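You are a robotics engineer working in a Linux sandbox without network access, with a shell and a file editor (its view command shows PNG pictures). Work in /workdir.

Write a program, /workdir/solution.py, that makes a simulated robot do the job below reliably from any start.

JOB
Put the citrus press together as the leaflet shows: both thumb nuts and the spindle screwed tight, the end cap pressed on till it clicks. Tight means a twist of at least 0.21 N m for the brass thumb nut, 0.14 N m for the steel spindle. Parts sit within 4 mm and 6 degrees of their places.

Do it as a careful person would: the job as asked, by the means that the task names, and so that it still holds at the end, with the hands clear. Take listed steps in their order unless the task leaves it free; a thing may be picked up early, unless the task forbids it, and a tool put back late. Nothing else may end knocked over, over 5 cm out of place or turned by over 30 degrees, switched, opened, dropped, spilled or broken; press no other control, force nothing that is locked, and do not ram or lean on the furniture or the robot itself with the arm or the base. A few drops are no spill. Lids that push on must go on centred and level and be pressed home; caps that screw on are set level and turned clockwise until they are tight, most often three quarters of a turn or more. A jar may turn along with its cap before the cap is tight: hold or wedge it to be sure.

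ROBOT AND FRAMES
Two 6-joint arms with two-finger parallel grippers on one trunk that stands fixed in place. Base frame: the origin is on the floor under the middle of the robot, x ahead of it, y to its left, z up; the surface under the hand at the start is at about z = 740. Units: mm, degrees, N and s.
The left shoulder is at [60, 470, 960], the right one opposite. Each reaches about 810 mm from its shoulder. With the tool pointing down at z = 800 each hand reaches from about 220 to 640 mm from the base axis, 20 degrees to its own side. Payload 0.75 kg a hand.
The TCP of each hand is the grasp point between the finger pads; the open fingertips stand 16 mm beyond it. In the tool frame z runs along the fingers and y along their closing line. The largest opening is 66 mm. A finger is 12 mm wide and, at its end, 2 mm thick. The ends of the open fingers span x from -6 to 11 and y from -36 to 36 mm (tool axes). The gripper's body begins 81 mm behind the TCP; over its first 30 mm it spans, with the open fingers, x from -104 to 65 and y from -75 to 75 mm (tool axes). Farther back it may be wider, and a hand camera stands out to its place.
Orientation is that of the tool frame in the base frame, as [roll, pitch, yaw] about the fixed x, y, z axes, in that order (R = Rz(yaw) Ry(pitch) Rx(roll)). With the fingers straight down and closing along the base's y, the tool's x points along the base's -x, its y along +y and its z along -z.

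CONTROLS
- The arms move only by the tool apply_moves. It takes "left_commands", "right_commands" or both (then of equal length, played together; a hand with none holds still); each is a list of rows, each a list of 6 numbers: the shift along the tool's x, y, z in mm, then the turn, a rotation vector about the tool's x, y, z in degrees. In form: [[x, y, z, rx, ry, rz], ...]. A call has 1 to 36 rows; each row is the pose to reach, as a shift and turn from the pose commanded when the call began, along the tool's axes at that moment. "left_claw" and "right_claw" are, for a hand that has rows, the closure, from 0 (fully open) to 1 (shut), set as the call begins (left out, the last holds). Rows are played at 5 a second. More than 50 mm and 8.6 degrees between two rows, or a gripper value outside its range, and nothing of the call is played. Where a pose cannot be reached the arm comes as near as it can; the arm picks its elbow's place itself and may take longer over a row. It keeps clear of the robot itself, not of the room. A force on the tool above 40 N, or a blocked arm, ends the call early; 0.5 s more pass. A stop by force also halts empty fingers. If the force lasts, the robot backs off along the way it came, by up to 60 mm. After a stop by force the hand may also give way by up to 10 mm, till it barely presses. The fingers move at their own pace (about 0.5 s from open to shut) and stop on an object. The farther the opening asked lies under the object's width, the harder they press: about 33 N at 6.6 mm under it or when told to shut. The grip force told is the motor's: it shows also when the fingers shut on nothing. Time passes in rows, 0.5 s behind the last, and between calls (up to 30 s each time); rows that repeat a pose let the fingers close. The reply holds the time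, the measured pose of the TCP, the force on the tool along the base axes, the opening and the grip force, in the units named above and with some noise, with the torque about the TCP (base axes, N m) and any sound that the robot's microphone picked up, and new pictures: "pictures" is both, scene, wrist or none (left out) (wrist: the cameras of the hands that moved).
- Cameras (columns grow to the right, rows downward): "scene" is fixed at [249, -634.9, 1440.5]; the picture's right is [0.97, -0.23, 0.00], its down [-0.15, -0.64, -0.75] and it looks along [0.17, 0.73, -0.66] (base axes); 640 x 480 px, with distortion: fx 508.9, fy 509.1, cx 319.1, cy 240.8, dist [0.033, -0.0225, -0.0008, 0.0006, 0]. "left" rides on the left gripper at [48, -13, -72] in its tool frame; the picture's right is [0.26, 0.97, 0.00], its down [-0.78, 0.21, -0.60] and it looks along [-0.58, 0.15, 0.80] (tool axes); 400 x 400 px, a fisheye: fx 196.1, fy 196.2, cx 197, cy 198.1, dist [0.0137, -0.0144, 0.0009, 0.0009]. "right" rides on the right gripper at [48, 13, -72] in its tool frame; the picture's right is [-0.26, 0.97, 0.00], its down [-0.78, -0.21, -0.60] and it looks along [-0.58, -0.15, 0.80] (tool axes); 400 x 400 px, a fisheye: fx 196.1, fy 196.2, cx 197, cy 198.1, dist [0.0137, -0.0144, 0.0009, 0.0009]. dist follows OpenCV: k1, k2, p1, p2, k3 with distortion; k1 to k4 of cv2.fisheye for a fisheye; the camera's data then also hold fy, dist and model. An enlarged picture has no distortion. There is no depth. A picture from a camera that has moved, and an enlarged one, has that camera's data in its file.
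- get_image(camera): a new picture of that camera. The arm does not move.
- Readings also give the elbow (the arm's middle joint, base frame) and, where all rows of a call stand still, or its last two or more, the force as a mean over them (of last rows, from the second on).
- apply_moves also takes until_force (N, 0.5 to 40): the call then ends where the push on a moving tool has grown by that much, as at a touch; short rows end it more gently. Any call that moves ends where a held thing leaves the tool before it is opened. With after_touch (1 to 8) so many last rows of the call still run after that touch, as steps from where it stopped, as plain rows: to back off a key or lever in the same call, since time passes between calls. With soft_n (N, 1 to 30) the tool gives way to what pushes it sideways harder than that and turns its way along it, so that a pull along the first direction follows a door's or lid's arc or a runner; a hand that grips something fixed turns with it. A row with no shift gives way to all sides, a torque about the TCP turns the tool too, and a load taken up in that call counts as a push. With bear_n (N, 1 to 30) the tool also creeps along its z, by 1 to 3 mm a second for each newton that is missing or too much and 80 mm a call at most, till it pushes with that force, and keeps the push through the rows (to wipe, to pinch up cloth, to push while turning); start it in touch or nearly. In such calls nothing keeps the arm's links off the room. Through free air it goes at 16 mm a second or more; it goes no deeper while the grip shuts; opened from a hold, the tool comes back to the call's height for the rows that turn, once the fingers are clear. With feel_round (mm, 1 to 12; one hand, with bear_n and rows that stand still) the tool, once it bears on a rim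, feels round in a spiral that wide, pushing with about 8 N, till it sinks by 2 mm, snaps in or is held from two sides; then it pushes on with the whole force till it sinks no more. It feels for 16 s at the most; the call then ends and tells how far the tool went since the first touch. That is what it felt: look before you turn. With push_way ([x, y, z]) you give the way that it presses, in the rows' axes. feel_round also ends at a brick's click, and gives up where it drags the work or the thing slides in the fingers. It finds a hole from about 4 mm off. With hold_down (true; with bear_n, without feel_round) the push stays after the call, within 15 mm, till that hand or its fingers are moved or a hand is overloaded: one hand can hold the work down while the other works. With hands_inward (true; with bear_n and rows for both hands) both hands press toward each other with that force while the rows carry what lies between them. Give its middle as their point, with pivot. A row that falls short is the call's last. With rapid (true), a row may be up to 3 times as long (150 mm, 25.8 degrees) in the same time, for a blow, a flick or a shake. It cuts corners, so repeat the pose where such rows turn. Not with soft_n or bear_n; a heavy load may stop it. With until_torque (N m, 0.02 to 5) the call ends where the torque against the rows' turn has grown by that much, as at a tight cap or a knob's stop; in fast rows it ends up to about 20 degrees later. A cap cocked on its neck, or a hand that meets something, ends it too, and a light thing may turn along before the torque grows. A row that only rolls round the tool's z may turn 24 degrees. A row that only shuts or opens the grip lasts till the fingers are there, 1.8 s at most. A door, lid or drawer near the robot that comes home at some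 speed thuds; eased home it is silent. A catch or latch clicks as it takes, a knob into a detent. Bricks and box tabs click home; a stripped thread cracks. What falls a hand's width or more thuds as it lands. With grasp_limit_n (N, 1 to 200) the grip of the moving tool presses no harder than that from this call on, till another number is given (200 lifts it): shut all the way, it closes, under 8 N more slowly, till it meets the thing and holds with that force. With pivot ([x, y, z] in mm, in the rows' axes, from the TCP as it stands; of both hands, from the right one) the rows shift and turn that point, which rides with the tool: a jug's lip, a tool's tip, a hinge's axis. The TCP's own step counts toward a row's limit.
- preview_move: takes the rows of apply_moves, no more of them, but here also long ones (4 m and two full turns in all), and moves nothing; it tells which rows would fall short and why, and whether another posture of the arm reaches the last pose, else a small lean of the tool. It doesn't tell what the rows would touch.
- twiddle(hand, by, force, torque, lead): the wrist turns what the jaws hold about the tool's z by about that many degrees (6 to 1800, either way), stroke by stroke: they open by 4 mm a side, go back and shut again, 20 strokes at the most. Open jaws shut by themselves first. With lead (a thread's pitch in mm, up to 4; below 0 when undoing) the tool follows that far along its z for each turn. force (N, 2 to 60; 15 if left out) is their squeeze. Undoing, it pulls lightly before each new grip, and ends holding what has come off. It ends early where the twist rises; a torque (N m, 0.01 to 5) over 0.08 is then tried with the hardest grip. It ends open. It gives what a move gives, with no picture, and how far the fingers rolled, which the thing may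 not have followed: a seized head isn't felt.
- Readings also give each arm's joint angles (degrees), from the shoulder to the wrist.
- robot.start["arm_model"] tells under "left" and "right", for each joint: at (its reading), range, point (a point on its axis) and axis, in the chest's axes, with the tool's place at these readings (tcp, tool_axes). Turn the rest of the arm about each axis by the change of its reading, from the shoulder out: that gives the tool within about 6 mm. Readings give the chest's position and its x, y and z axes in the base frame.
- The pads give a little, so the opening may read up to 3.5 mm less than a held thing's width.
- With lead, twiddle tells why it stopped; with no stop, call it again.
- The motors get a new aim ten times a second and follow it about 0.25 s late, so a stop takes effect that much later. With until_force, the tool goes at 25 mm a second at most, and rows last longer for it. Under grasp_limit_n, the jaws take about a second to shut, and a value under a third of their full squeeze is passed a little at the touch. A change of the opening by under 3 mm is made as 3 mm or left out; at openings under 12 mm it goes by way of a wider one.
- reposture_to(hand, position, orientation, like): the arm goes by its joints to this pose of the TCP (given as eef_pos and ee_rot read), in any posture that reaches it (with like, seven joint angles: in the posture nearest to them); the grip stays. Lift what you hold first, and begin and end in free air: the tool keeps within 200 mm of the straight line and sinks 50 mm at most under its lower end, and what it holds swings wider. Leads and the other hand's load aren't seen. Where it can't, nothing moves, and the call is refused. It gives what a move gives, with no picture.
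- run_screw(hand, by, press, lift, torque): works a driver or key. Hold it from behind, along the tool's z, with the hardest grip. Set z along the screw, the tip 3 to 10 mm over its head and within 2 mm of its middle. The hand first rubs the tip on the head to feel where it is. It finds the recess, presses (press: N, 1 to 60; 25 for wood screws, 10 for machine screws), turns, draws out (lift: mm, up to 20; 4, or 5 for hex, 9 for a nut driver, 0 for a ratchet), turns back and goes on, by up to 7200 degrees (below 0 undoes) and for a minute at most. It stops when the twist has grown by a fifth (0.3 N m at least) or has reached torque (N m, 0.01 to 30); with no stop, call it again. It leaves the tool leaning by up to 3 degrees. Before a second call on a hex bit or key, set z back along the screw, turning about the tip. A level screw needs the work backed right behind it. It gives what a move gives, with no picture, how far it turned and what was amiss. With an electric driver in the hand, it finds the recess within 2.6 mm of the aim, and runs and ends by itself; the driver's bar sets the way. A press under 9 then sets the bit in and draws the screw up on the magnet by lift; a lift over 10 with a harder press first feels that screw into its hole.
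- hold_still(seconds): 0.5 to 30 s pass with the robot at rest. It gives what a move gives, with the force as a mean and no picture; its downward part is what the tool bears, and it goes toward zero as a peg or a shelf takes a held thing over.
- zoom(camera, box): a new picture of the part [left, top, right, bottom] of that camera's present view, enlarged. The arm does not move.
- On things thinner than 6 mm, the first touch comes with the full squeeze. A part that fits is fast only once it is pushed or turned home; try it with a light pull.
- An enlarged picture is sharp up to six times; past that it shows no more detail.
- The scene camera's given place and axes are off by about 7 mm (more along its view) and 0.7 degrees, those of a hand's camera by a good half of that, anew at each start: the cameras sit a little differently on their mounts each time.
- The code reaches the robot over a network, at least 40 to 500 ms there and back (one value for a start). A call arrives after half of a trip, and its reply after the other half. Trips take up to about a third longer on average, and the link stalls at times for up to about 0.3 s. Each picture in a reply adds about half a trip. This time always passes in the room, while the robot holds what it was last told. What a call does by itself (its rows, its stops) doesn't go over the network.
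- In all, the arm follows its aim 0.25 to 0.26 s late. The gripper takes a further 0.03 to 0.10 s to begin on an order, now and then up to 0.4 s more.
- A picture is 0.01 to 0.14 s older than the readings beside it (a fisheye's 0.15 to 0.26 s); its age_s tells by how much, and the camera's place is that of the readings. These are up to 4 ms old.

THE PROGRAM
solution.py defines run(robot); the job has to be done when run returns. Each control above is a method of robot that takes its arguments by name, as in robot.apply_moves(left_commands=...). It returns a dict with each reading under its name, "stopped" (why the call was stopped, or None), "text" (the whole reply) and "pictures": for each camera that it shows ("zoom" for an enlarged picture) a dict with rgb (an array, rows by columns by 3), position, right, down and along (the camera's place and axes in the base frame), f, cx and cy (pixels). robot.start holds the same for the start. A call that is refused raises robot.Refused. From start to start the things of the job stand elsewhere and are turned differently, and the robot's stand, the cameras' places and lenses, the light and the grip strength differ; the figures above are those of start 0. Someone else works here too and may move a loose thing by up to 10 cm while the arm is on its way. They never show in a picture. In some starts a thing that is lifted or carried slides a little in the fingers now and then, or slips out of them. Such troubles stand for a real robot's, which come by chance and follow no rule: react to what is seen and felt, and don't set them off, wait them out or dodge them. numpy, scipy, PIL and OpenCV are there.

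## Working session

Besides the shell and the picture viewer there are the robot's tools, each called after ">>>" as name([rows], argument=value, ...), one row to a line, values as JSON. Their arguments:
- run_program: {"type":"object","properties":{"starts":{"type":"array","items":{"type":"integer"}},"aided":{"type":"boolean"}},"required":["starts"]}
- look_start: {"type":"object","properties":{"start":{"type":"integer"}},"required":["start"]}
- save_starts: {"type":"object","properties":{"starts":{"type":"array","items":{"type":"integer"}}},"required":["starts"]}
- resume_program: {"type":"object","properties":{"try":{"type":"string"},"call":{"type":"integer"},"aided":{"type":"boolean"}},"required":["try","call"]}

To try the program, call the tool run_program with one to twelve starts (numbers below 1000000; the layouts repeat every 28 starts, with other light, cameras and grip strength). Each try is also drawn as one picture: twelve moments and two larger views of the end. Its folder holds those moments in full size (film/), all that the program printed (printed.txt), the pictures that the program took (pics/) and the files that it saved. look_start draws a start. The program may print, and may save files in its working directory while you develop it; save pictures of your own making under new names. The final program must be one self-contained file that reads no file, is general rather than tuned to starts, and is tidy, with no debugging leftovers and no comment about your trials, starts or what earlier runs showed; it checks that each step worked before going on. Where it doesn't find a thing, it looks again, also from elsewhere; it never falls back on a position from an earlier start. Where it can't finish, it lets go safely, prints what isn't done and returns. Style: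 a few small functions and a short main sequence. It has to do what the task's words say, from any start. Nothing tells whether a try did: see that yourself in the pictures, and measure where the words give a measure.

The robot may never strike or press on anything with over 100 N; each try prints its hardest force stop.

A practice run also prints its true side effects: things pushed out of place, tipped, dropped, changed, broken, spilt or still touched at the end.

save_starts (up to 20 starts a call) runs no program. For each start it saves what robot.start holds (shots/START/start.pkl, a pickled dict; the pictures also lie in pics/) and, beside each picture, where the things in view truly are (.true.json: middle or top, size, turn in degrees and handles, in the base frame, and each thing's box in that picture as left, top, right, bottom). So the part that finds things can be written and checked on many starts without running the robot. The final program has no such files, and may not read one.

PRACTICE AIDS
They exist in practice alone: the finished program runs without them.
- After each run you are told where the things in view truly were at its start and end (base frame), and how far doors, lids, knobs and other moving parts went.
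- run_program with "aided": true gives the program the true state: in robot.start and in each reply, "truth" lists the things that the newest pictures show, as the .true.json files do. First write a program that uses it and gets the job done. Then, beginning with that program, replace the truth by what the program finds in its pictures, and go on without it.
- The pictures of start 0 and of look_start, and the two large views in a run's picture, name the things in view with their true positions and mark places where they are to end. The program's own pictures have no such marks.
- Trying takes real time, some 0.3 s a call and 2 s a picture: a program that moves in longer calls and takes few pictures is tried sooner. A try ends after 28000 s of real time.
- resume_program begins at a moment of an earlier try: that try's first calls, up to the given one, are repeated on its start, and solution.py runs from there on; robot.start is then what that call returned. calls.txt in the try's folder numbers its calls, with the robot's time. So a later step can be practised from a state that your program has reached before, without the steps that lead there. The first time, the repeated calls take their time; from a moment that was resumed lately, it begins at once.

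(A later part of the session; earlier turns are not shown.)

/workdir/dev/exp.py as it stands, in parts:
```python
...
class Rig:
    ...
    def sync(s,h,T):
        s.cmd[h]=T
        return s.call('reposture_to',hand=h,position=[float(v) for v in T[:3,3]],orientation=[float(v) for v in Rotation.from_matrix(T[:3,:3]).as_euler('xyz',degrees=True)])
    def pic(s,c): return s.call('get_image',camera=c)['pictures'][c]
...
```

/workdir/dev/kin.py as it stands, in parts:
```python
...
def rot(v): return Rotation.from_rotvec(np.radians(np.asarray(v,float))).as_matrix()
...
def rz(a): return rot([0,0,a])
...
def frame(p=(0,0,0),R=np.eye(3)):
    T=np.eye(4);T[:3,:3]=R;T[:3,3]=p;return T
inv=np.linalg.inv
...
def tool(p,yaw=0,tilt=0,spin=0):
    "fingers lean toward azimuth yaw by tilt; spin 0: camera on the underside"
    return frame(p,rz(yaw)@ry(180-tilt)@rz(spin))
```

View /workdir/v/a.png

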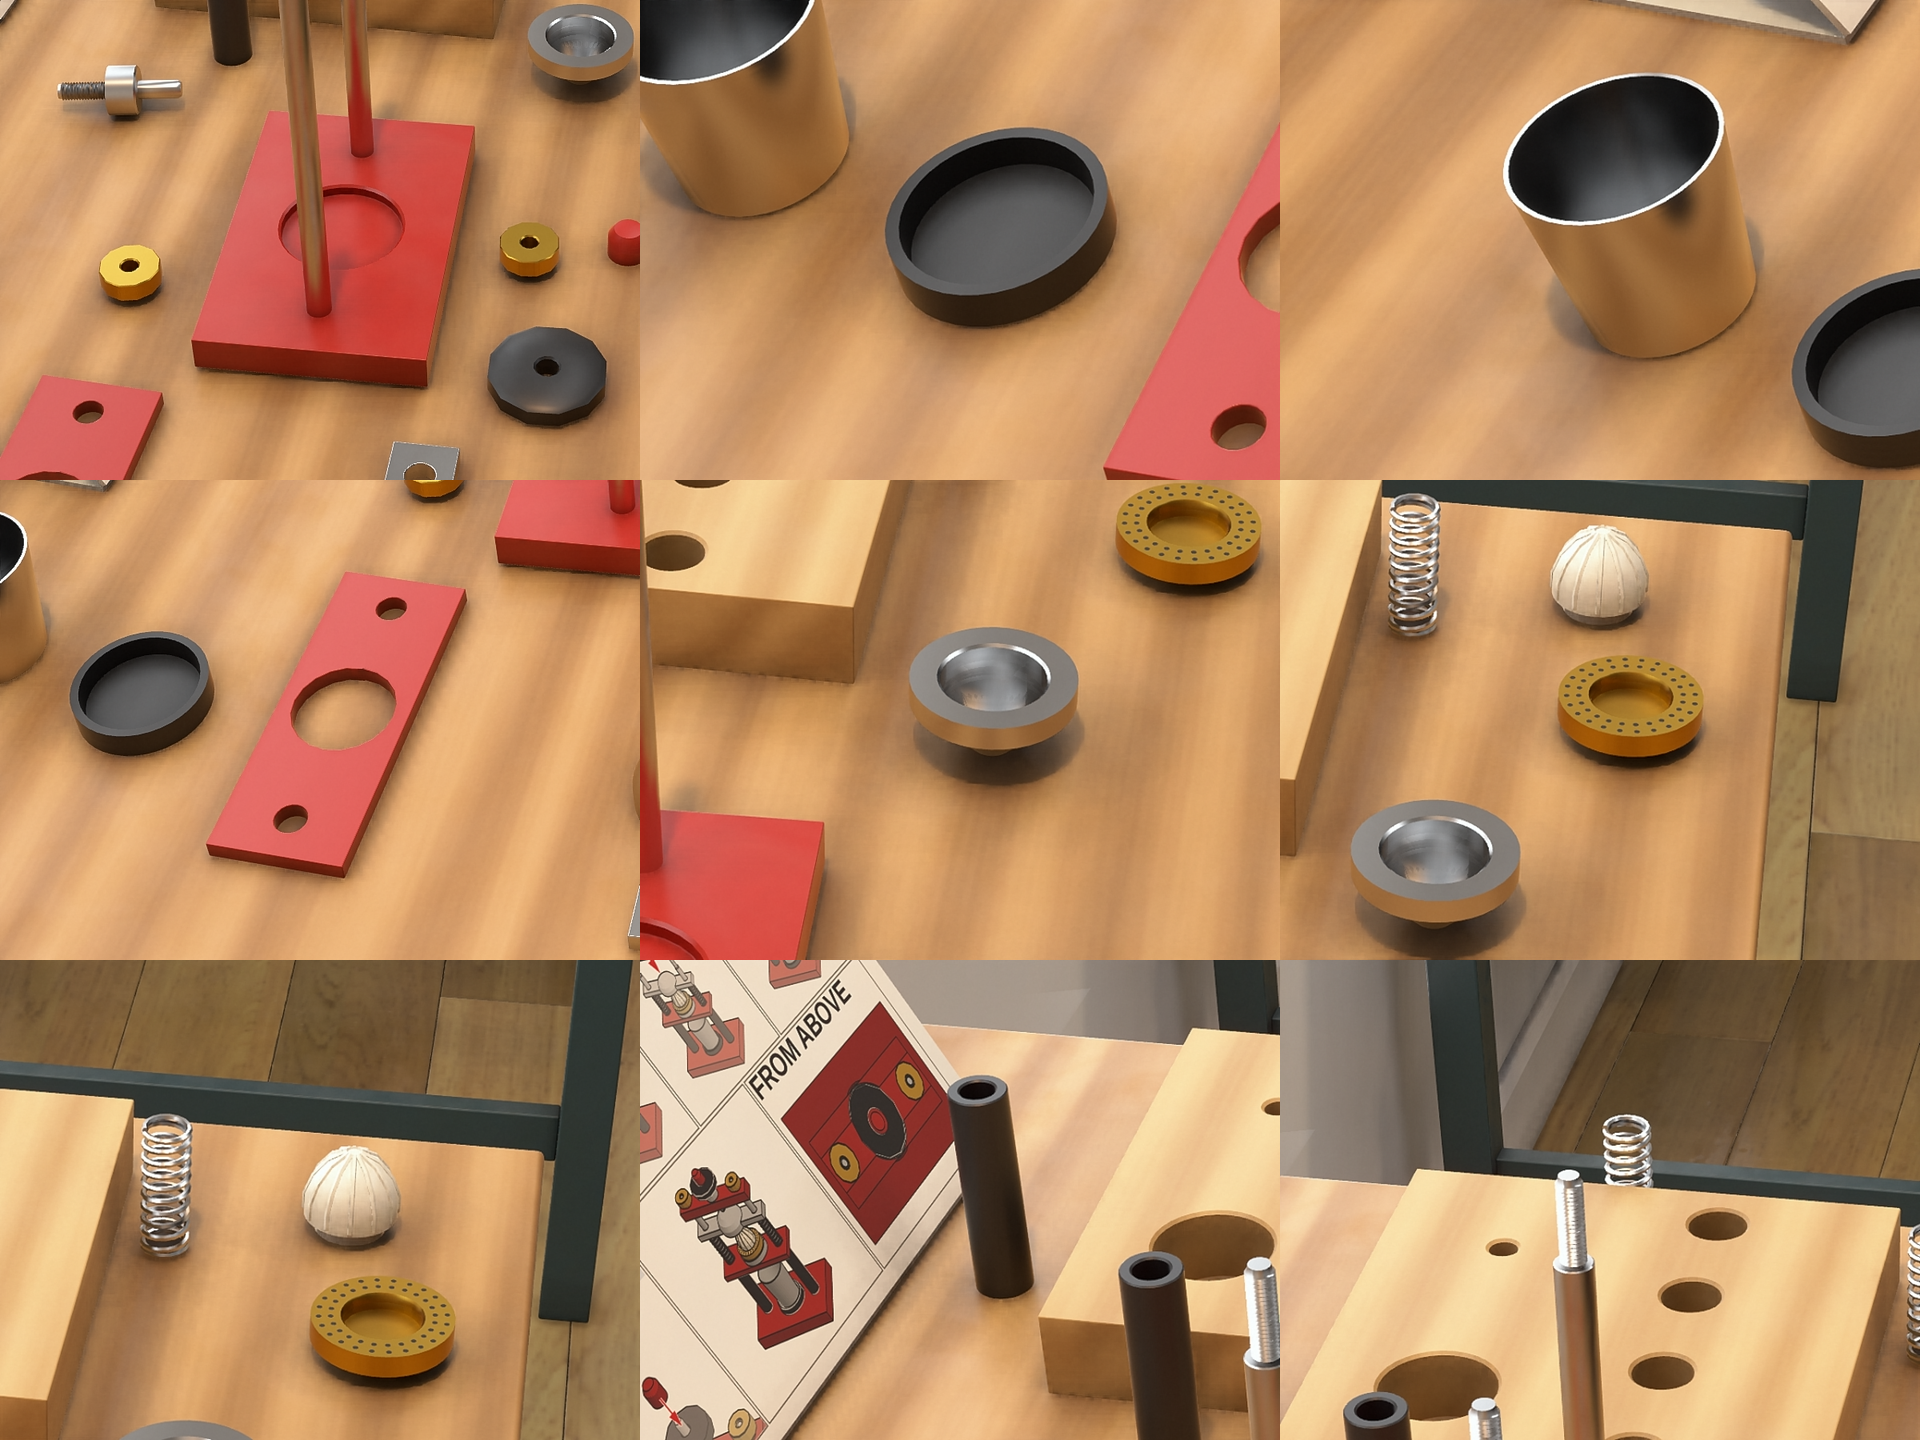

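View /workdir/v/b.png

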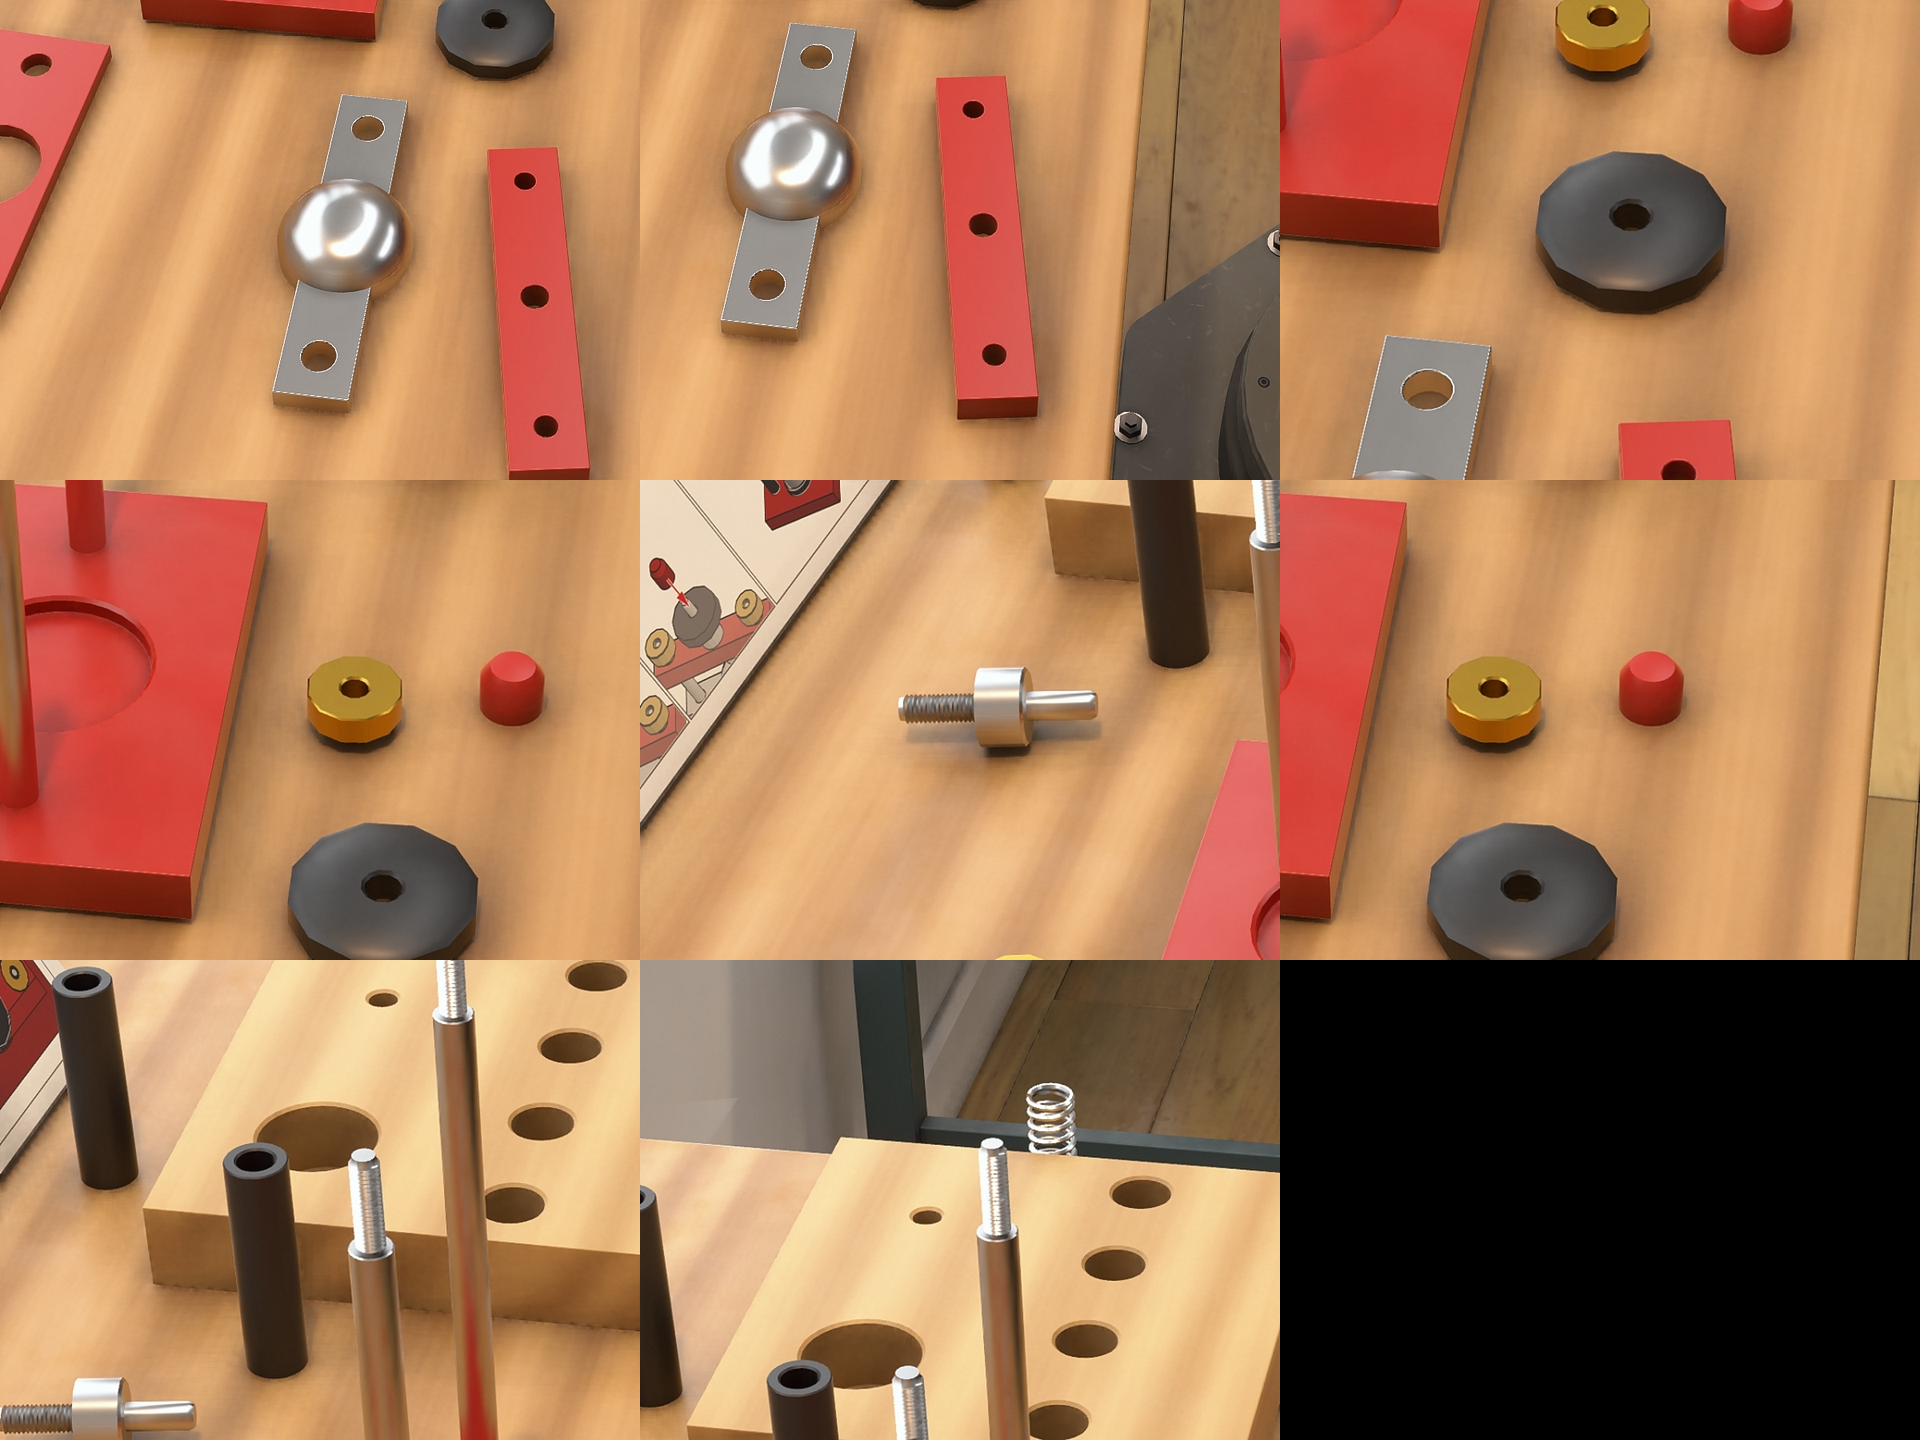

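View /workdir/v/c.png

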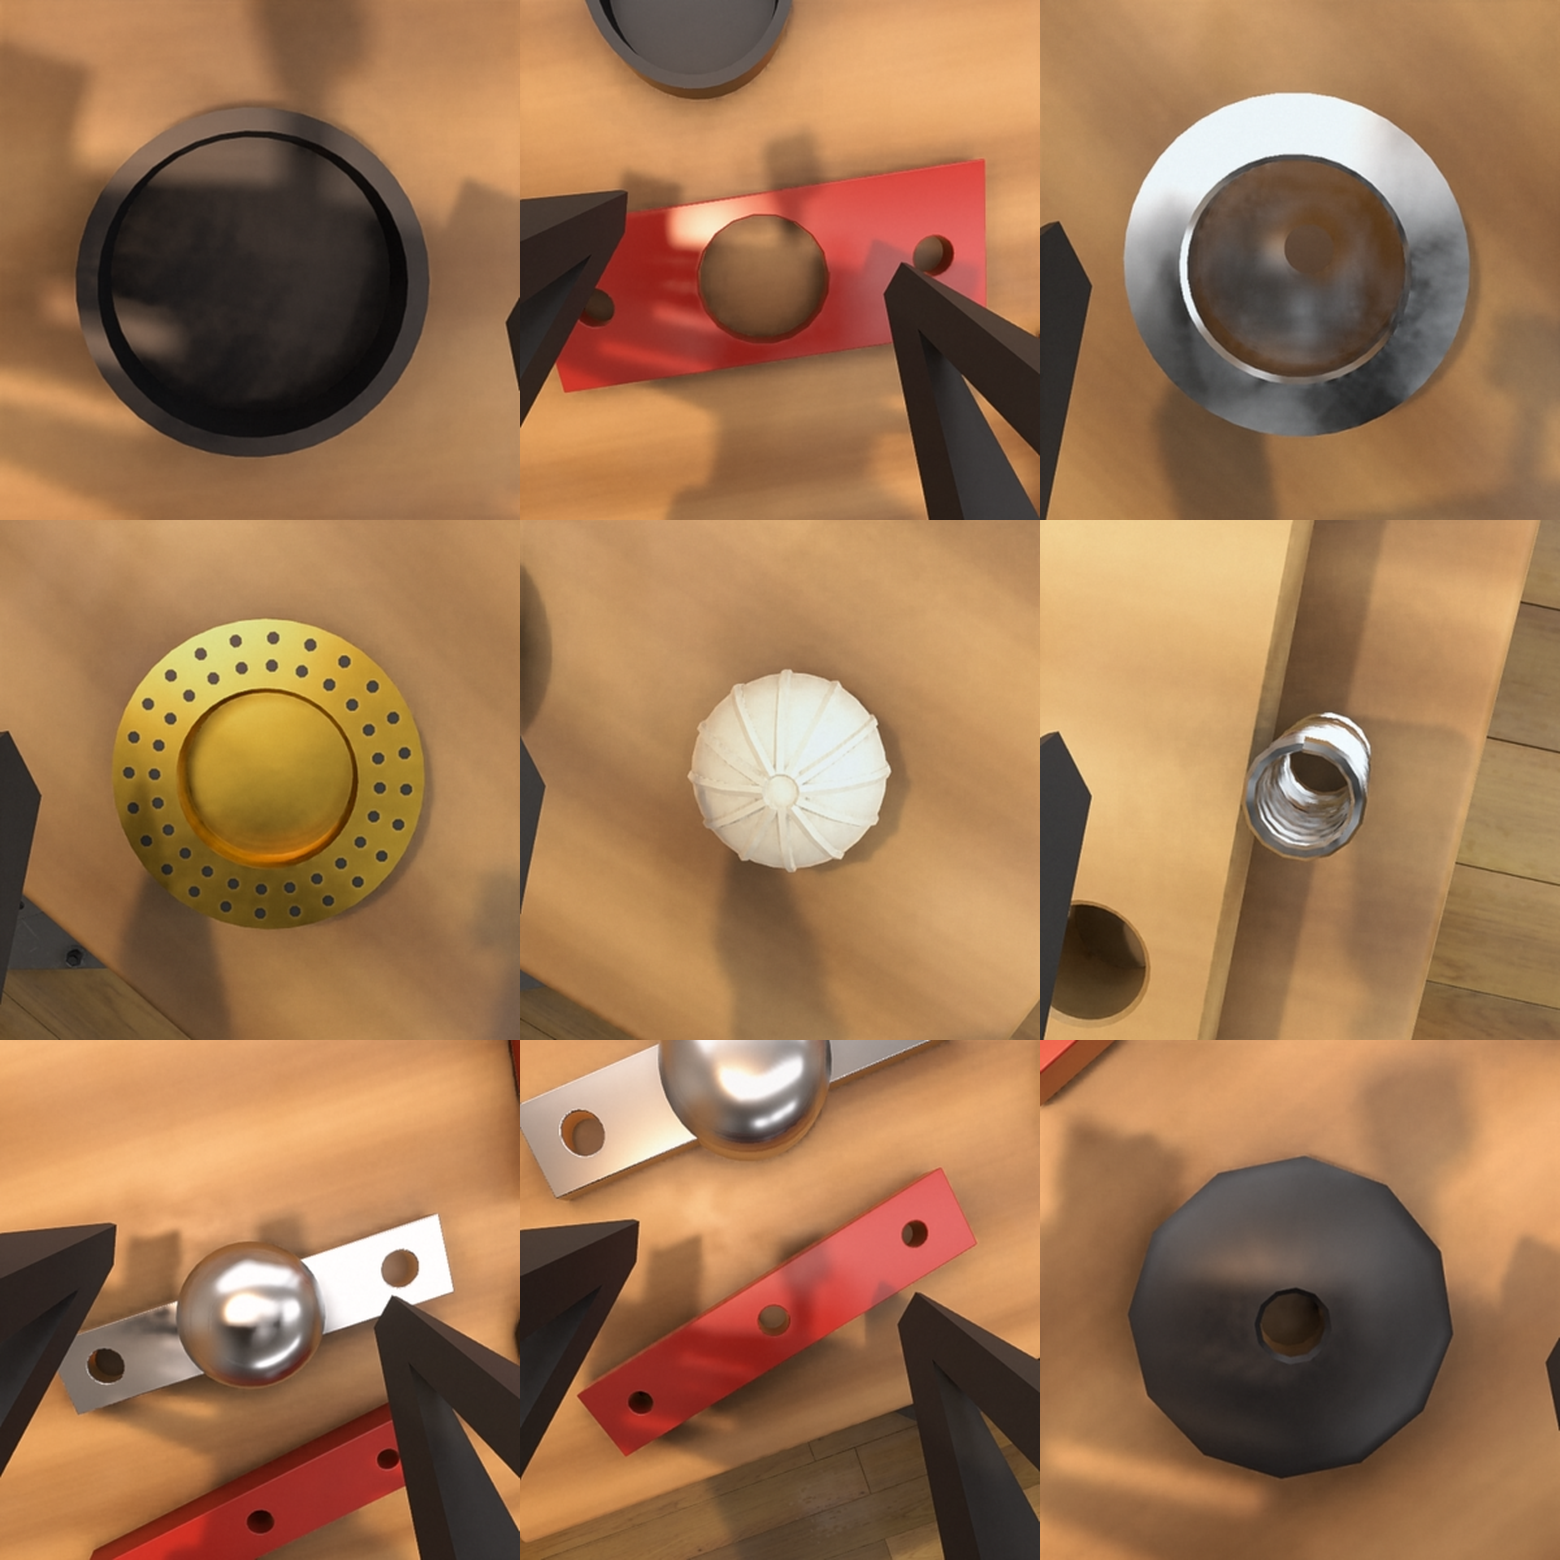

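```bash
cd /workdir
cat > dev/vis.py <<'E'
def unit(v): return v/np.maximum(np.linalg.norm(v,axis=-1,keepdims=True),1e-9)
def apply(T,P): return np.asarray(P)@T[:3,:3].T+T[:3,3]
class Lathe:
    def __init__(s,profile,x=0,smooth=35,sides=0):
        s.c=np.array([x,0,0.]);s.p=p=np.array(profile,float);s.sides=sides
        d=np.roll(p,-1,0)-p;s.n=unit(d[:,::-1]*[1,-1]);s.len=np.linalg.norm(d,axis=1)
        s.sharp=(s.n*np.roll(s.n,1,0)).sum(1)<np.cos(np.radians(smooth))
        s.z0=p[:,1].min()-1;g=np.zeros((int((p[:,1].max()-s.z0+1)*4)+1,int(p[:,0].max()*4)+4),np.uint8)
        cv2.fillPoly(g,[np.int32(np.round((p-[0,s.z0])*4*16))],1,shift=4)
        s.g=cv2.erode(g,np.ones((3,3)))>0
    def inside(s,P):
        r=np.hypot(P[...,0]-s.c[0],P[...,1])*4+.5;z=(P[...,2]-s.z0)*4+.5
        return s.g[np.clip(z,0,s.g.shape[0]-1).astype(int),np.clip(r,0,s.g.shape[1]-1).astype(int)]
    def edges(s,eye,step):
        e=eye-s.c;rho,az=np.hypot(e[0],e[1]),np.arctan2(e[1],e[0]);out=[]
        for k,(r,z) in enumerate(s.p):
            if r>0:
                m=max(12,int(6.28*r/step));a=(np.arange(m)+.5)*2*np.pi/m
                f=[n[0]*(rho*np.cos(a-az)-r)+n[1]*(e[2]-z)>0 for n in (s.n[k-1],s.n[k])]
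                a=a[(f[0]|f[1]) if s.sharp[k] else (f[0]^f[1])]
                c,si=np.cos(a),np.sin(a);out.append(np.c_[r*c,r*si,z+0*a,-si,c,0*a,k+0*a])
            nr,nz=s.n[k];r1,z1=s.p[(k+1)%len(s.p)]
            if nr>1e-3 and abs(nr*r-nz*(e[2]-z))<nr*rho:
                m=int(s.len[k]/step+.5);t=(np.arange(m)+.5)/max(m,1)
                for a in az+np.array([-1,1])*np.arccos((nr*r-nz*(e[2]-z))/(nr*rho)):
                    A,B=np.array([[r*np.cos(a),r*np.sin(a),z],[r1*np.cos(a),r1*np.sin(a),z1]])
                    out.append(np.c_[A+t[:,None]*(B-A),np.tile(unit(B-A),(m,1)),k+.5+0*t])
        E=np.vstack(out);E[:,:3]+=s.c;return E
class Slab:
    def __init__(s,hx,hy,z0,z1,holes=()):
        s.hx,s.hy,s.z0,s.z1,s.holes=hx,hy,z0,z1,holes
    def inside(s,P):
        x,y,z=P[...,0],P[...,1],P[...,2]
        m=(abs(x)<s.hx-.2)&(abs(y)<s.hy-.2)&(z>s.z0+.2)&(z<s.z1-.2)
        for hx,hy,r,zb in s.holes: m&=(np.hypot(x-hx,y-hy)>r+.2)|(z<zb-.2)
        return m
    def edges(s,eye,step):
        out=[];C=np.array([[-1,-1],[1,-1],[1,1],[-1,1]])*[s.hx,s.hy]
        for k in range(4):
            a,b=C[k],C[(k+1)%4]
            for j,(A,B) in enumerate((([*a,s.z0],[*b,s.z0]),([*a,s.z1],[*b,s.z1]),([*a,s.z0],[*a,s.z1]))):
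                A,B=np.array(A,float),np.array(B,float);m=int(np.linalg.norm(B-A)/step)+1;t=(np.arange(m)+.5)/m
                out.append(np.c_[A+t[:,None]*(B-A),np.tile(unit(B-A),(m,1)),k*3+j+0*t])
        for i,(x,y,r,zb) in enumerate(s.holes):
            m=max(16,int(6.28*r/step*1.5));a=(np.arange(m)+.5)*2*np.pi/m;c,si=np.cos(a),np.sin(a)
            for j,z in enumerate((max(zb,s.z0),s.z1)): out.append(np.c_[x+r*c,y+r*si,z+0*a,-si,c,0*a,12+2*i+j+0*a])
        return np.vstack(out)
RAY=np.r_[np.arange(.8,8,.8),np.arange(8,60,2.),np.arange(60,260,4.)]
def hidden(P,eye,solids):
    d=eye-P;L=np.linalg.norm(d,axis=1,keepdims=True)
    Q=P[:,None]+np.minimum(RAY,L)[...,None]*(d/L)[:,None]
    return np.any([s.inside(Q).any(1) for s in solids],0)
def outline(solids,eye,step):
    E=[s.edges(eye,step) for s in solids]
    for i,e in enumerate(E): e[:,6]+=100*i
    E=np.vstack(E)
    return E[~hidden(E[:,:3],eye,solids)]
class View:
    def __init__(s,p):
        s.p=p;s.T=frame(p['position'],Rotation.from_matrix(np.array([p['right'],p['down'],p['along']]).T).as_matrix())
        s.f=np.array([p['f'],p.get('fy',p['f'])]);s.c=np.array([p['cx'],p['cy']]);s.dist=p.get('dist');s.fish=p.get('model')=='fisheye'
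        s.rgb=np.asarray(p['rgb']);s.img=cv2.GaussianBlur(np.log(s.rgb.astype(np.float32)+25),(0,0),.8)
    def proj(s,V):
        if s.fish:
            r=np.hypot(V[...,0],V[...,1])+1e-9;t=np.arctan2(r,V[...,2]);t2=t*t;k=s.dist
            u=V[...,:2]*(t*(1+t2*(k[0]+t2*(k[1]+t2*(k[2]+t2*k[3]))))/r)[...,None]
        else:
            u=V[...,:2]/np.maximum(V[...,2:],1)
            if s.dist is not None:
                r2=np.minimum((u*u).sum(-1,keepdims=True),1);u=u*(1+r2*(s.dist[0]+r2*s.dist[1]))
        return u*s.f+s.c
    def pix(s,P,T=None): return s.proj(apply(inv(s.T if T is None else T),P))
    def sees(s,u,m=3):
        h,w=s.rgb.shape[:2];ok=(u[...,0]>m)&(u[...,1]>m)&(u[...,0]<w-1-m)&(u[...,1]<h-1-m)
        return ok&(np.linalg.norm(u-s.c,axis=-1)<205-m) if s.fish else ok
    def profile(s,u,n,w):
        o=np.arange(-w-1,w+1.01,.5);t=n[:,::-1]*[1,-1];acc=0
        for k in(-1.5,0,1.5):
            m=(u[:,None]+o[:,None]*n[:,None]+k*t[:,None]).astype(np.float32)
            acc=acc+cv2.remap(s.img,m[...,0],m[...,1],cv2.INTER_LINEAR,borderMode=cv2.BORDER_REPLICATE)/3
        return o[2:-2],np.linalg.norm(acc[:,4:]-acc[:,:-4],axis=2)
def sight(v,M,E):
    u=v.proj(apply(M,E[:,:3]));t=unit(v.proj(apply(M,E[:,:3]+.2*E[:,3:6]))-u)
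    return u,t[:,::-1]*[1,-1]
def snap(v,u,n,w):
    o,g=v.profile(u,n,w)
    peak=(g[:,1:-1]>=g[:,:-2])&(g[:,1:-1]>g[:,2:])
    sc=peak*np.minimum(g[:,1:-1],.6)*np.exp(-.5*(o[1:-1]/(.7*w))**2)
    k=sc.argmax(1)+1;i=np.arange(len(u));a,b,c=g[i,k-1],g[i,k],g[i,k+1]
    d=o[k]+.25*(a-c)/np.minimum(a-2*b+c,-1e-6)*(sc.max(1)>0)
    return d,np.clip((b-.04)/.2,0,1)*(sc.max(1)>0)
def twist(x): return frame(x[:3],rot(x[3:]))
E
cat > dev/models.py <<'E'
def ring(ri,ro,z0,z1,x=0): return Lathe([(ri,z0),(ro,z0),(ro,z1),(ri,z1)],x)
def column(x): return Lathe([(0,16),(6,16),(6,203),(4,203),(4,235),(0,235)],x)
M={
'base':[Slab(85,55,0,16,[(0,0,30,12)]),column(-55),column(55)],
'dish':[Lathe([(0,0),(29,0),(29,14),(25.5,14),(25.5,3),(0,3)])],
'beaker':[Lathe([(0,0),(24,0),(28,60),(27,60),(23,2),(0,2)])],
'bracket':[Slab(76,29,0,8,[(-55,0,6.8,0),(55,0,6.8,0),(0,0,21,0)])],
'cone':[Lathe([(4,0),(7,0),(20,19),(29,19),(29,29),(19,29),(18,28),(18,21)])],
'sieve':[Lathe([(0,0),(17,0),(17,6),(27,6),(27,16),(15,16),(15,9),(0,9)])],
'reamer':[Lathe([(0,0),(14,0),(14,6),(18,6),(18,11),(16.5,19),(13.5,26),(9,31.5),(3.5,35),(0,35)])],
'sleeve':[ring(6.8,11,0,85)],
'spring':[ring(8,10,0,55)],
'plate':[Slab(76,15,0,8,[(-55,0,6.8,0),(55,0,6.8,0)]),Lathe([(0,0),(28,0),(28,4),(26,10),(20,16.5),(11,21),(0,22)])],
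'bridge':[Slab(76,15,0,14,[(-55,0,4.5,0),(55,0,4.5,0),(0,0,5.3,0)])],
'wheel':[ring(5.5,27.4,0,12)],
'nut':[Lathe([(4.2,0),(9,0),(9,5),(14.7,5),(14.7,15),(4.2,15)])],
'cap':[Lathe([(5,0),(10,0),(10,14),(7,19),(0,19),(0,12),(5,12)])],
'spindle':[Lathe([(0,0),(5,0),(5,26),(14,26),(14,44),(5,44),(5,68),(0,68)])],
}
NAMES={'press base':'base','black drip dish':'dish','juice beaker':'beaker','wide red bracket':'bracket','juice cone':'cone','brass pip sieve':'sieve','ribbed reamer':'reamer','black sleeve':'sleeve','return spring':'spring','domed press plate':'plate','narrow red bridge':'bridge','black handwheel':'wheel','brass thumb nut':'nut','steel spindle':'spindle'}
def truth(s):
    import json
    T={}
    for c in ['scene','left','right']:
        for t in json.load(open(f'/workdir/shots/{s}/pics/000_{c}.true.json'))['things']: T[(t['name'],tuple(t['centre']))]=t
    return [(NAMES.get(t['name'],t['name']),frame([*t['centre'][:2],t['foot_top_z'][0]],rz(t['yaw']))) for t in T.values()]
def draw(v,things,T=None,scale=1,img=None,col=(0,255,0),step=1):
    im=cv2.resize(v.rgb,None,fx=scale,fy=scale,interpolation=cv2.INTER_CUBIC) if img is None else img
    T=v.T if T is None else T
    for n,P in things:
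        E=outline(M[n],apply(inv(P),T[:3,3]),step);u=v.pix(apply(P,E[:,:3]),T)
        for a in u[v.sees(u,0)]: im[int((a[1]+.5)*scale),int((a[0]+.5)*scale)]=col
    return im
def sheet(ims,cols,out):
    h=max(i.shape[0] for i in ims);w=max(i.shape[1] for i in ims);R=(len(ims)+cols-1)//cols
    S=np.zeros((h*R,w*cols,3),np.uint8)
    for k,i in enumerate(ims): S[k//cols*h:k//cols*h+i.shape[0],k%cols*w:k%cols*w+i.shape[1]]=i
    cv2.imwrite(out,S[...,::-1])
E
cat > dev/t1.py <<'E'
for f in 'kin vis models'.split(): exec(open(f'/workdir/dev/{f}.py').read())
st,LOG=pickle.load(open('/workdir/runs/004_start0/log.pkl','rb'))
V=[View(r['pictures'][k['camera']]) for n,k,c,r in LOG if n=='get_image']
th=truth(0)
sheet([draw(V[i],th,scale=2,step=2) for i in (0,2,19,21,36,56)],3,'/workdir/v/a.png')
E
python3 dev/t1.py
```

```text
(no output)
```

View /workdir/v/a.png

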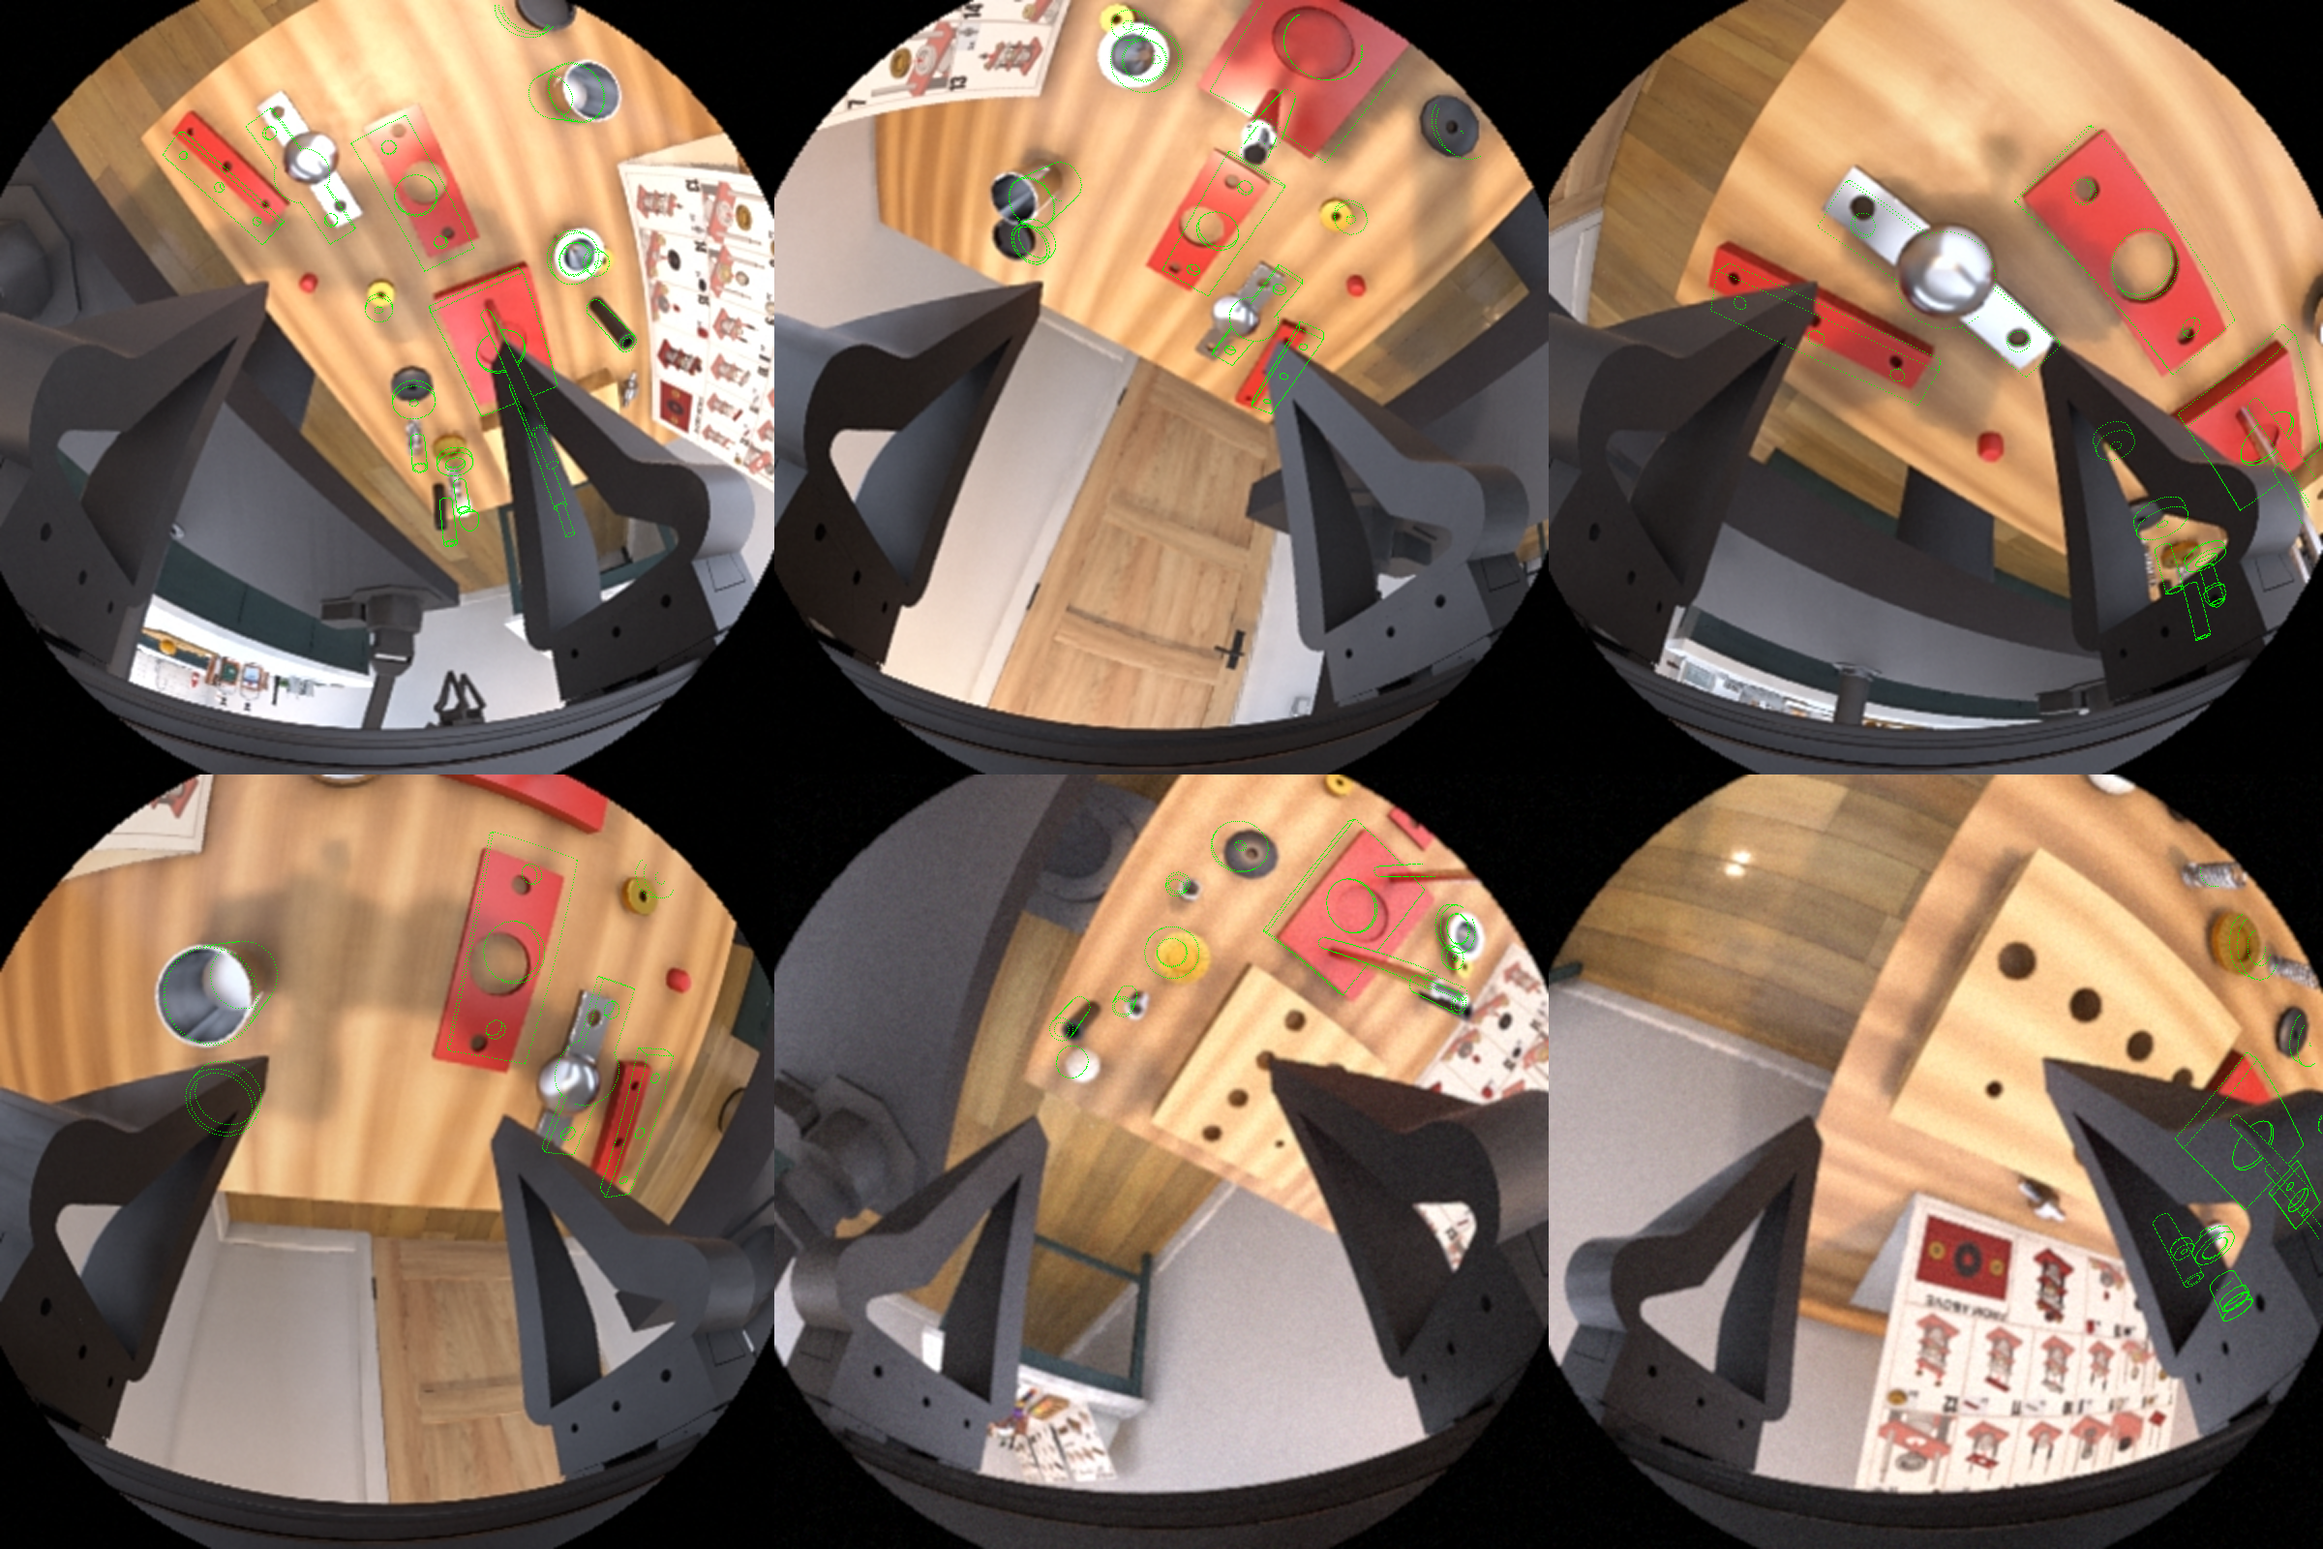

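```bash
cd /workdir; cat >> dev/vis.py <<'E'
def ridges(v,spread=1):
    if not hasattr(v,'rid'): v.rid={}
    if spread not in v.rid:
        gx,gy=(cv2.Sobel(v.img,cv2.CV_32F,*d,ksize=3)/4 for d in((1,0),(0,1)))
        xx,xy,yy=(gx*gx).sum(2),(gx*gy).sum(2),(gy*gy).sum(2);tot=xx+yy;out=[]
        for a in np.arange(8)*np.pi/8:
            c,s=np.float32(np.cos(a)),np.float32(np.sin(a));g=c*c*xx+2*c*s*xy+s*s*yy
            m=tot/(tot+.012)*(g/(tot+1e-6))**4
            m=cv2.dilate(m,np.ones((2*spread+1,)*2)) if spread else m
            out.append(cv2.GaussianBlur(m,(0,0),.5+.5*spread))
        v.rid[spread]=np.array(out)
    return v.rid[spread]
def slide(v,u,n,w,spread=1):
    R=np.pad(ridges(v,spread),((0,0),(w,w),(w,w)));ok=v.sees(u);S=np.zeros((2*w+1,2*w+1),np.float32)
    k=np.round(np.arctan2(n[:,1],n[:,0])/np.pi*8).astype(int)%8
    for (x,y),a in zip(np.round(u[ok]).astype(int),k[ok]): S+=R[a,y:y+2*w+1,x:x+2*w+1]
    j,i=np.unravel_index(S.argmax(),S.shape)
    return np.array([i-w,j-w]),S.max()/max(ok.sum(),1)
def solve(terms,place,sigma,x=None,widths=(6,4,3,2,2),px=4):
    sigma=np.asarray(sigma,float);x=np.zeros(len(sigma)) if x is None else x.copy();Es=None
    for it,w in enumerate(widths):
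        Ms=place(x)
        if it in(0,2): Es=[outline(s,inv(m)[:3,3],max(.4,px*np.linalg.norm(m[:3,3])/v.f[0])) for (v,s),m in zip(terms,Ms)]
        dM=[place(x+1e-3*e) for e in np.eye(len(x))];J=[];D=[];W=[];info=[]
        for k,((v,s),m,E) in enumerate(zip(terms,Ms,Es)):
            u,n=sight(v,m,E);ok=v.sees(u)
            if hasattr(v,'mask'): ok[ok]=~v.mask[u[ok,1].astype(int),u[ok,0].astype(int)]
            if not ok.any(): info.append(None);continue
            u,n,E=u[ok],n[ok],E[ok];d,wt=snap(v,u,n,w)
            J.append(np.array([((v.proj(apply(q[k],E[:,:3]))-u)*n).sum(1)*1e3 if (q[k]!=m).any() else 0*d for q in dM]).T);D.append(d);W.append(wt);info.append((E,u,n,d,wt))
        if not J: return x,info,None
        J,D,W=np.vstack(J),np.concatenate(D),np.concatenate(W);dx=0*x
        for c in(.6*w,.4*w,.3*w,.3*w):
            r=D-J@dx;ww=W/(1+(r/c)**2)**2;H=J.T@(J*ww[:,None])+np.diag(sigma**-2.)
            dx=np.linalg.solve(H,J.T@(ww*D)-x/sigma**2)
        x=x+dx
    return x,info,H
E
cat > dev/t2.py <<'E'
for f in 'kin vis models'.split(): exec(open(f'/workdir/dev/{f}.py').read())
np.set_printoptions(precision=2,suppress=True,linewidth=200)
st,LOG=pickle.load(open('/workdir/runs/005_start1/log.pkl','rb'))
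V=[View(r['pictures']['zoom']) for n,k,c,r in LOG if n=='zoom' and k['camera']=='scene']
th=truth(1)
T0=V[0].T
# coarse: rotation from dish
v=V[1];n,P=th[1];m=inv(T0)@P;E=outline(M[n],inv(m)[:3,3],1);sh,sc=slide(v,*sight(v,m,E),80);print(sh,sc)
x=np.zeros(6+3*len(th));x[3]=np.degrees(sh[1]/v.f[0]);x[4]=-np.degrees(sh[0]/v.f[0])
pairs=[(v,i) for v in V for i,(n,P) in enumerate(th) if v.sees(v.pix(P[:3,3],T0@twist(x[:6])),-50)]
terms=[(v,M[th[i][0]]) for v,i in pairs]
def poses(x): return [P@frame([x[6+3*i],x[7+3*i],0],rz(x[8+3*i])) for i,(n,P) in enumerate(th)]
def place(x):
    C=inv(T0@twist(x[:6]));Ps=poses(x);return [C@Ps[i] for v,i in pairs]
x,info,H=solve(terms,place,[10]*3+[1]*3+[.03,.03,.05]*len(th),x,widths=(25,20,15,10,8,6,4,3),px=8)
print(x[:6],x[6:].reshape(-1,3).T)
T=T0@twist(x[:6]);th2=[(n,P) for (n,_),P in zip(th,poses(x))]
pickle.dump((T,th2),open('/workdir/v/cal1.pkl','wb'))
sheet([draw(V[i],th2,T,step=.6) for i in (0,1,2,3,4,5,7,9,11,12,15,16)],3,'/workdir/v/a.png')
E
time python3 dev/t2.py
```

```text
[ 43 -20] 0.7333309654911134
[-3.41 -4.21 -7.14 -0.46 -0.32 -0.13] [[ 0.   -0.01 -0.02 -0.   -0.    0.01  0.    0.01 -0.    0.01 -0.    0.01 -0.02  0.01 -0.   -0.  ]
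 [ 0.08 -0.04 -0.    0.06 -0.01 -0.04  0.   -0.03 -0.   -0.   -0.   -0.04 -0.03 -0.01  0.03  0.  ]
 [-0.13  0.    0.    0.1  -0.   -0.   -0.   -0.   -0.   -0.   -0.   -0.   -0.06  0.    0.    0.  ]]
real	0m2.385s
user	0m2.991s
sys	0m0.163s
```

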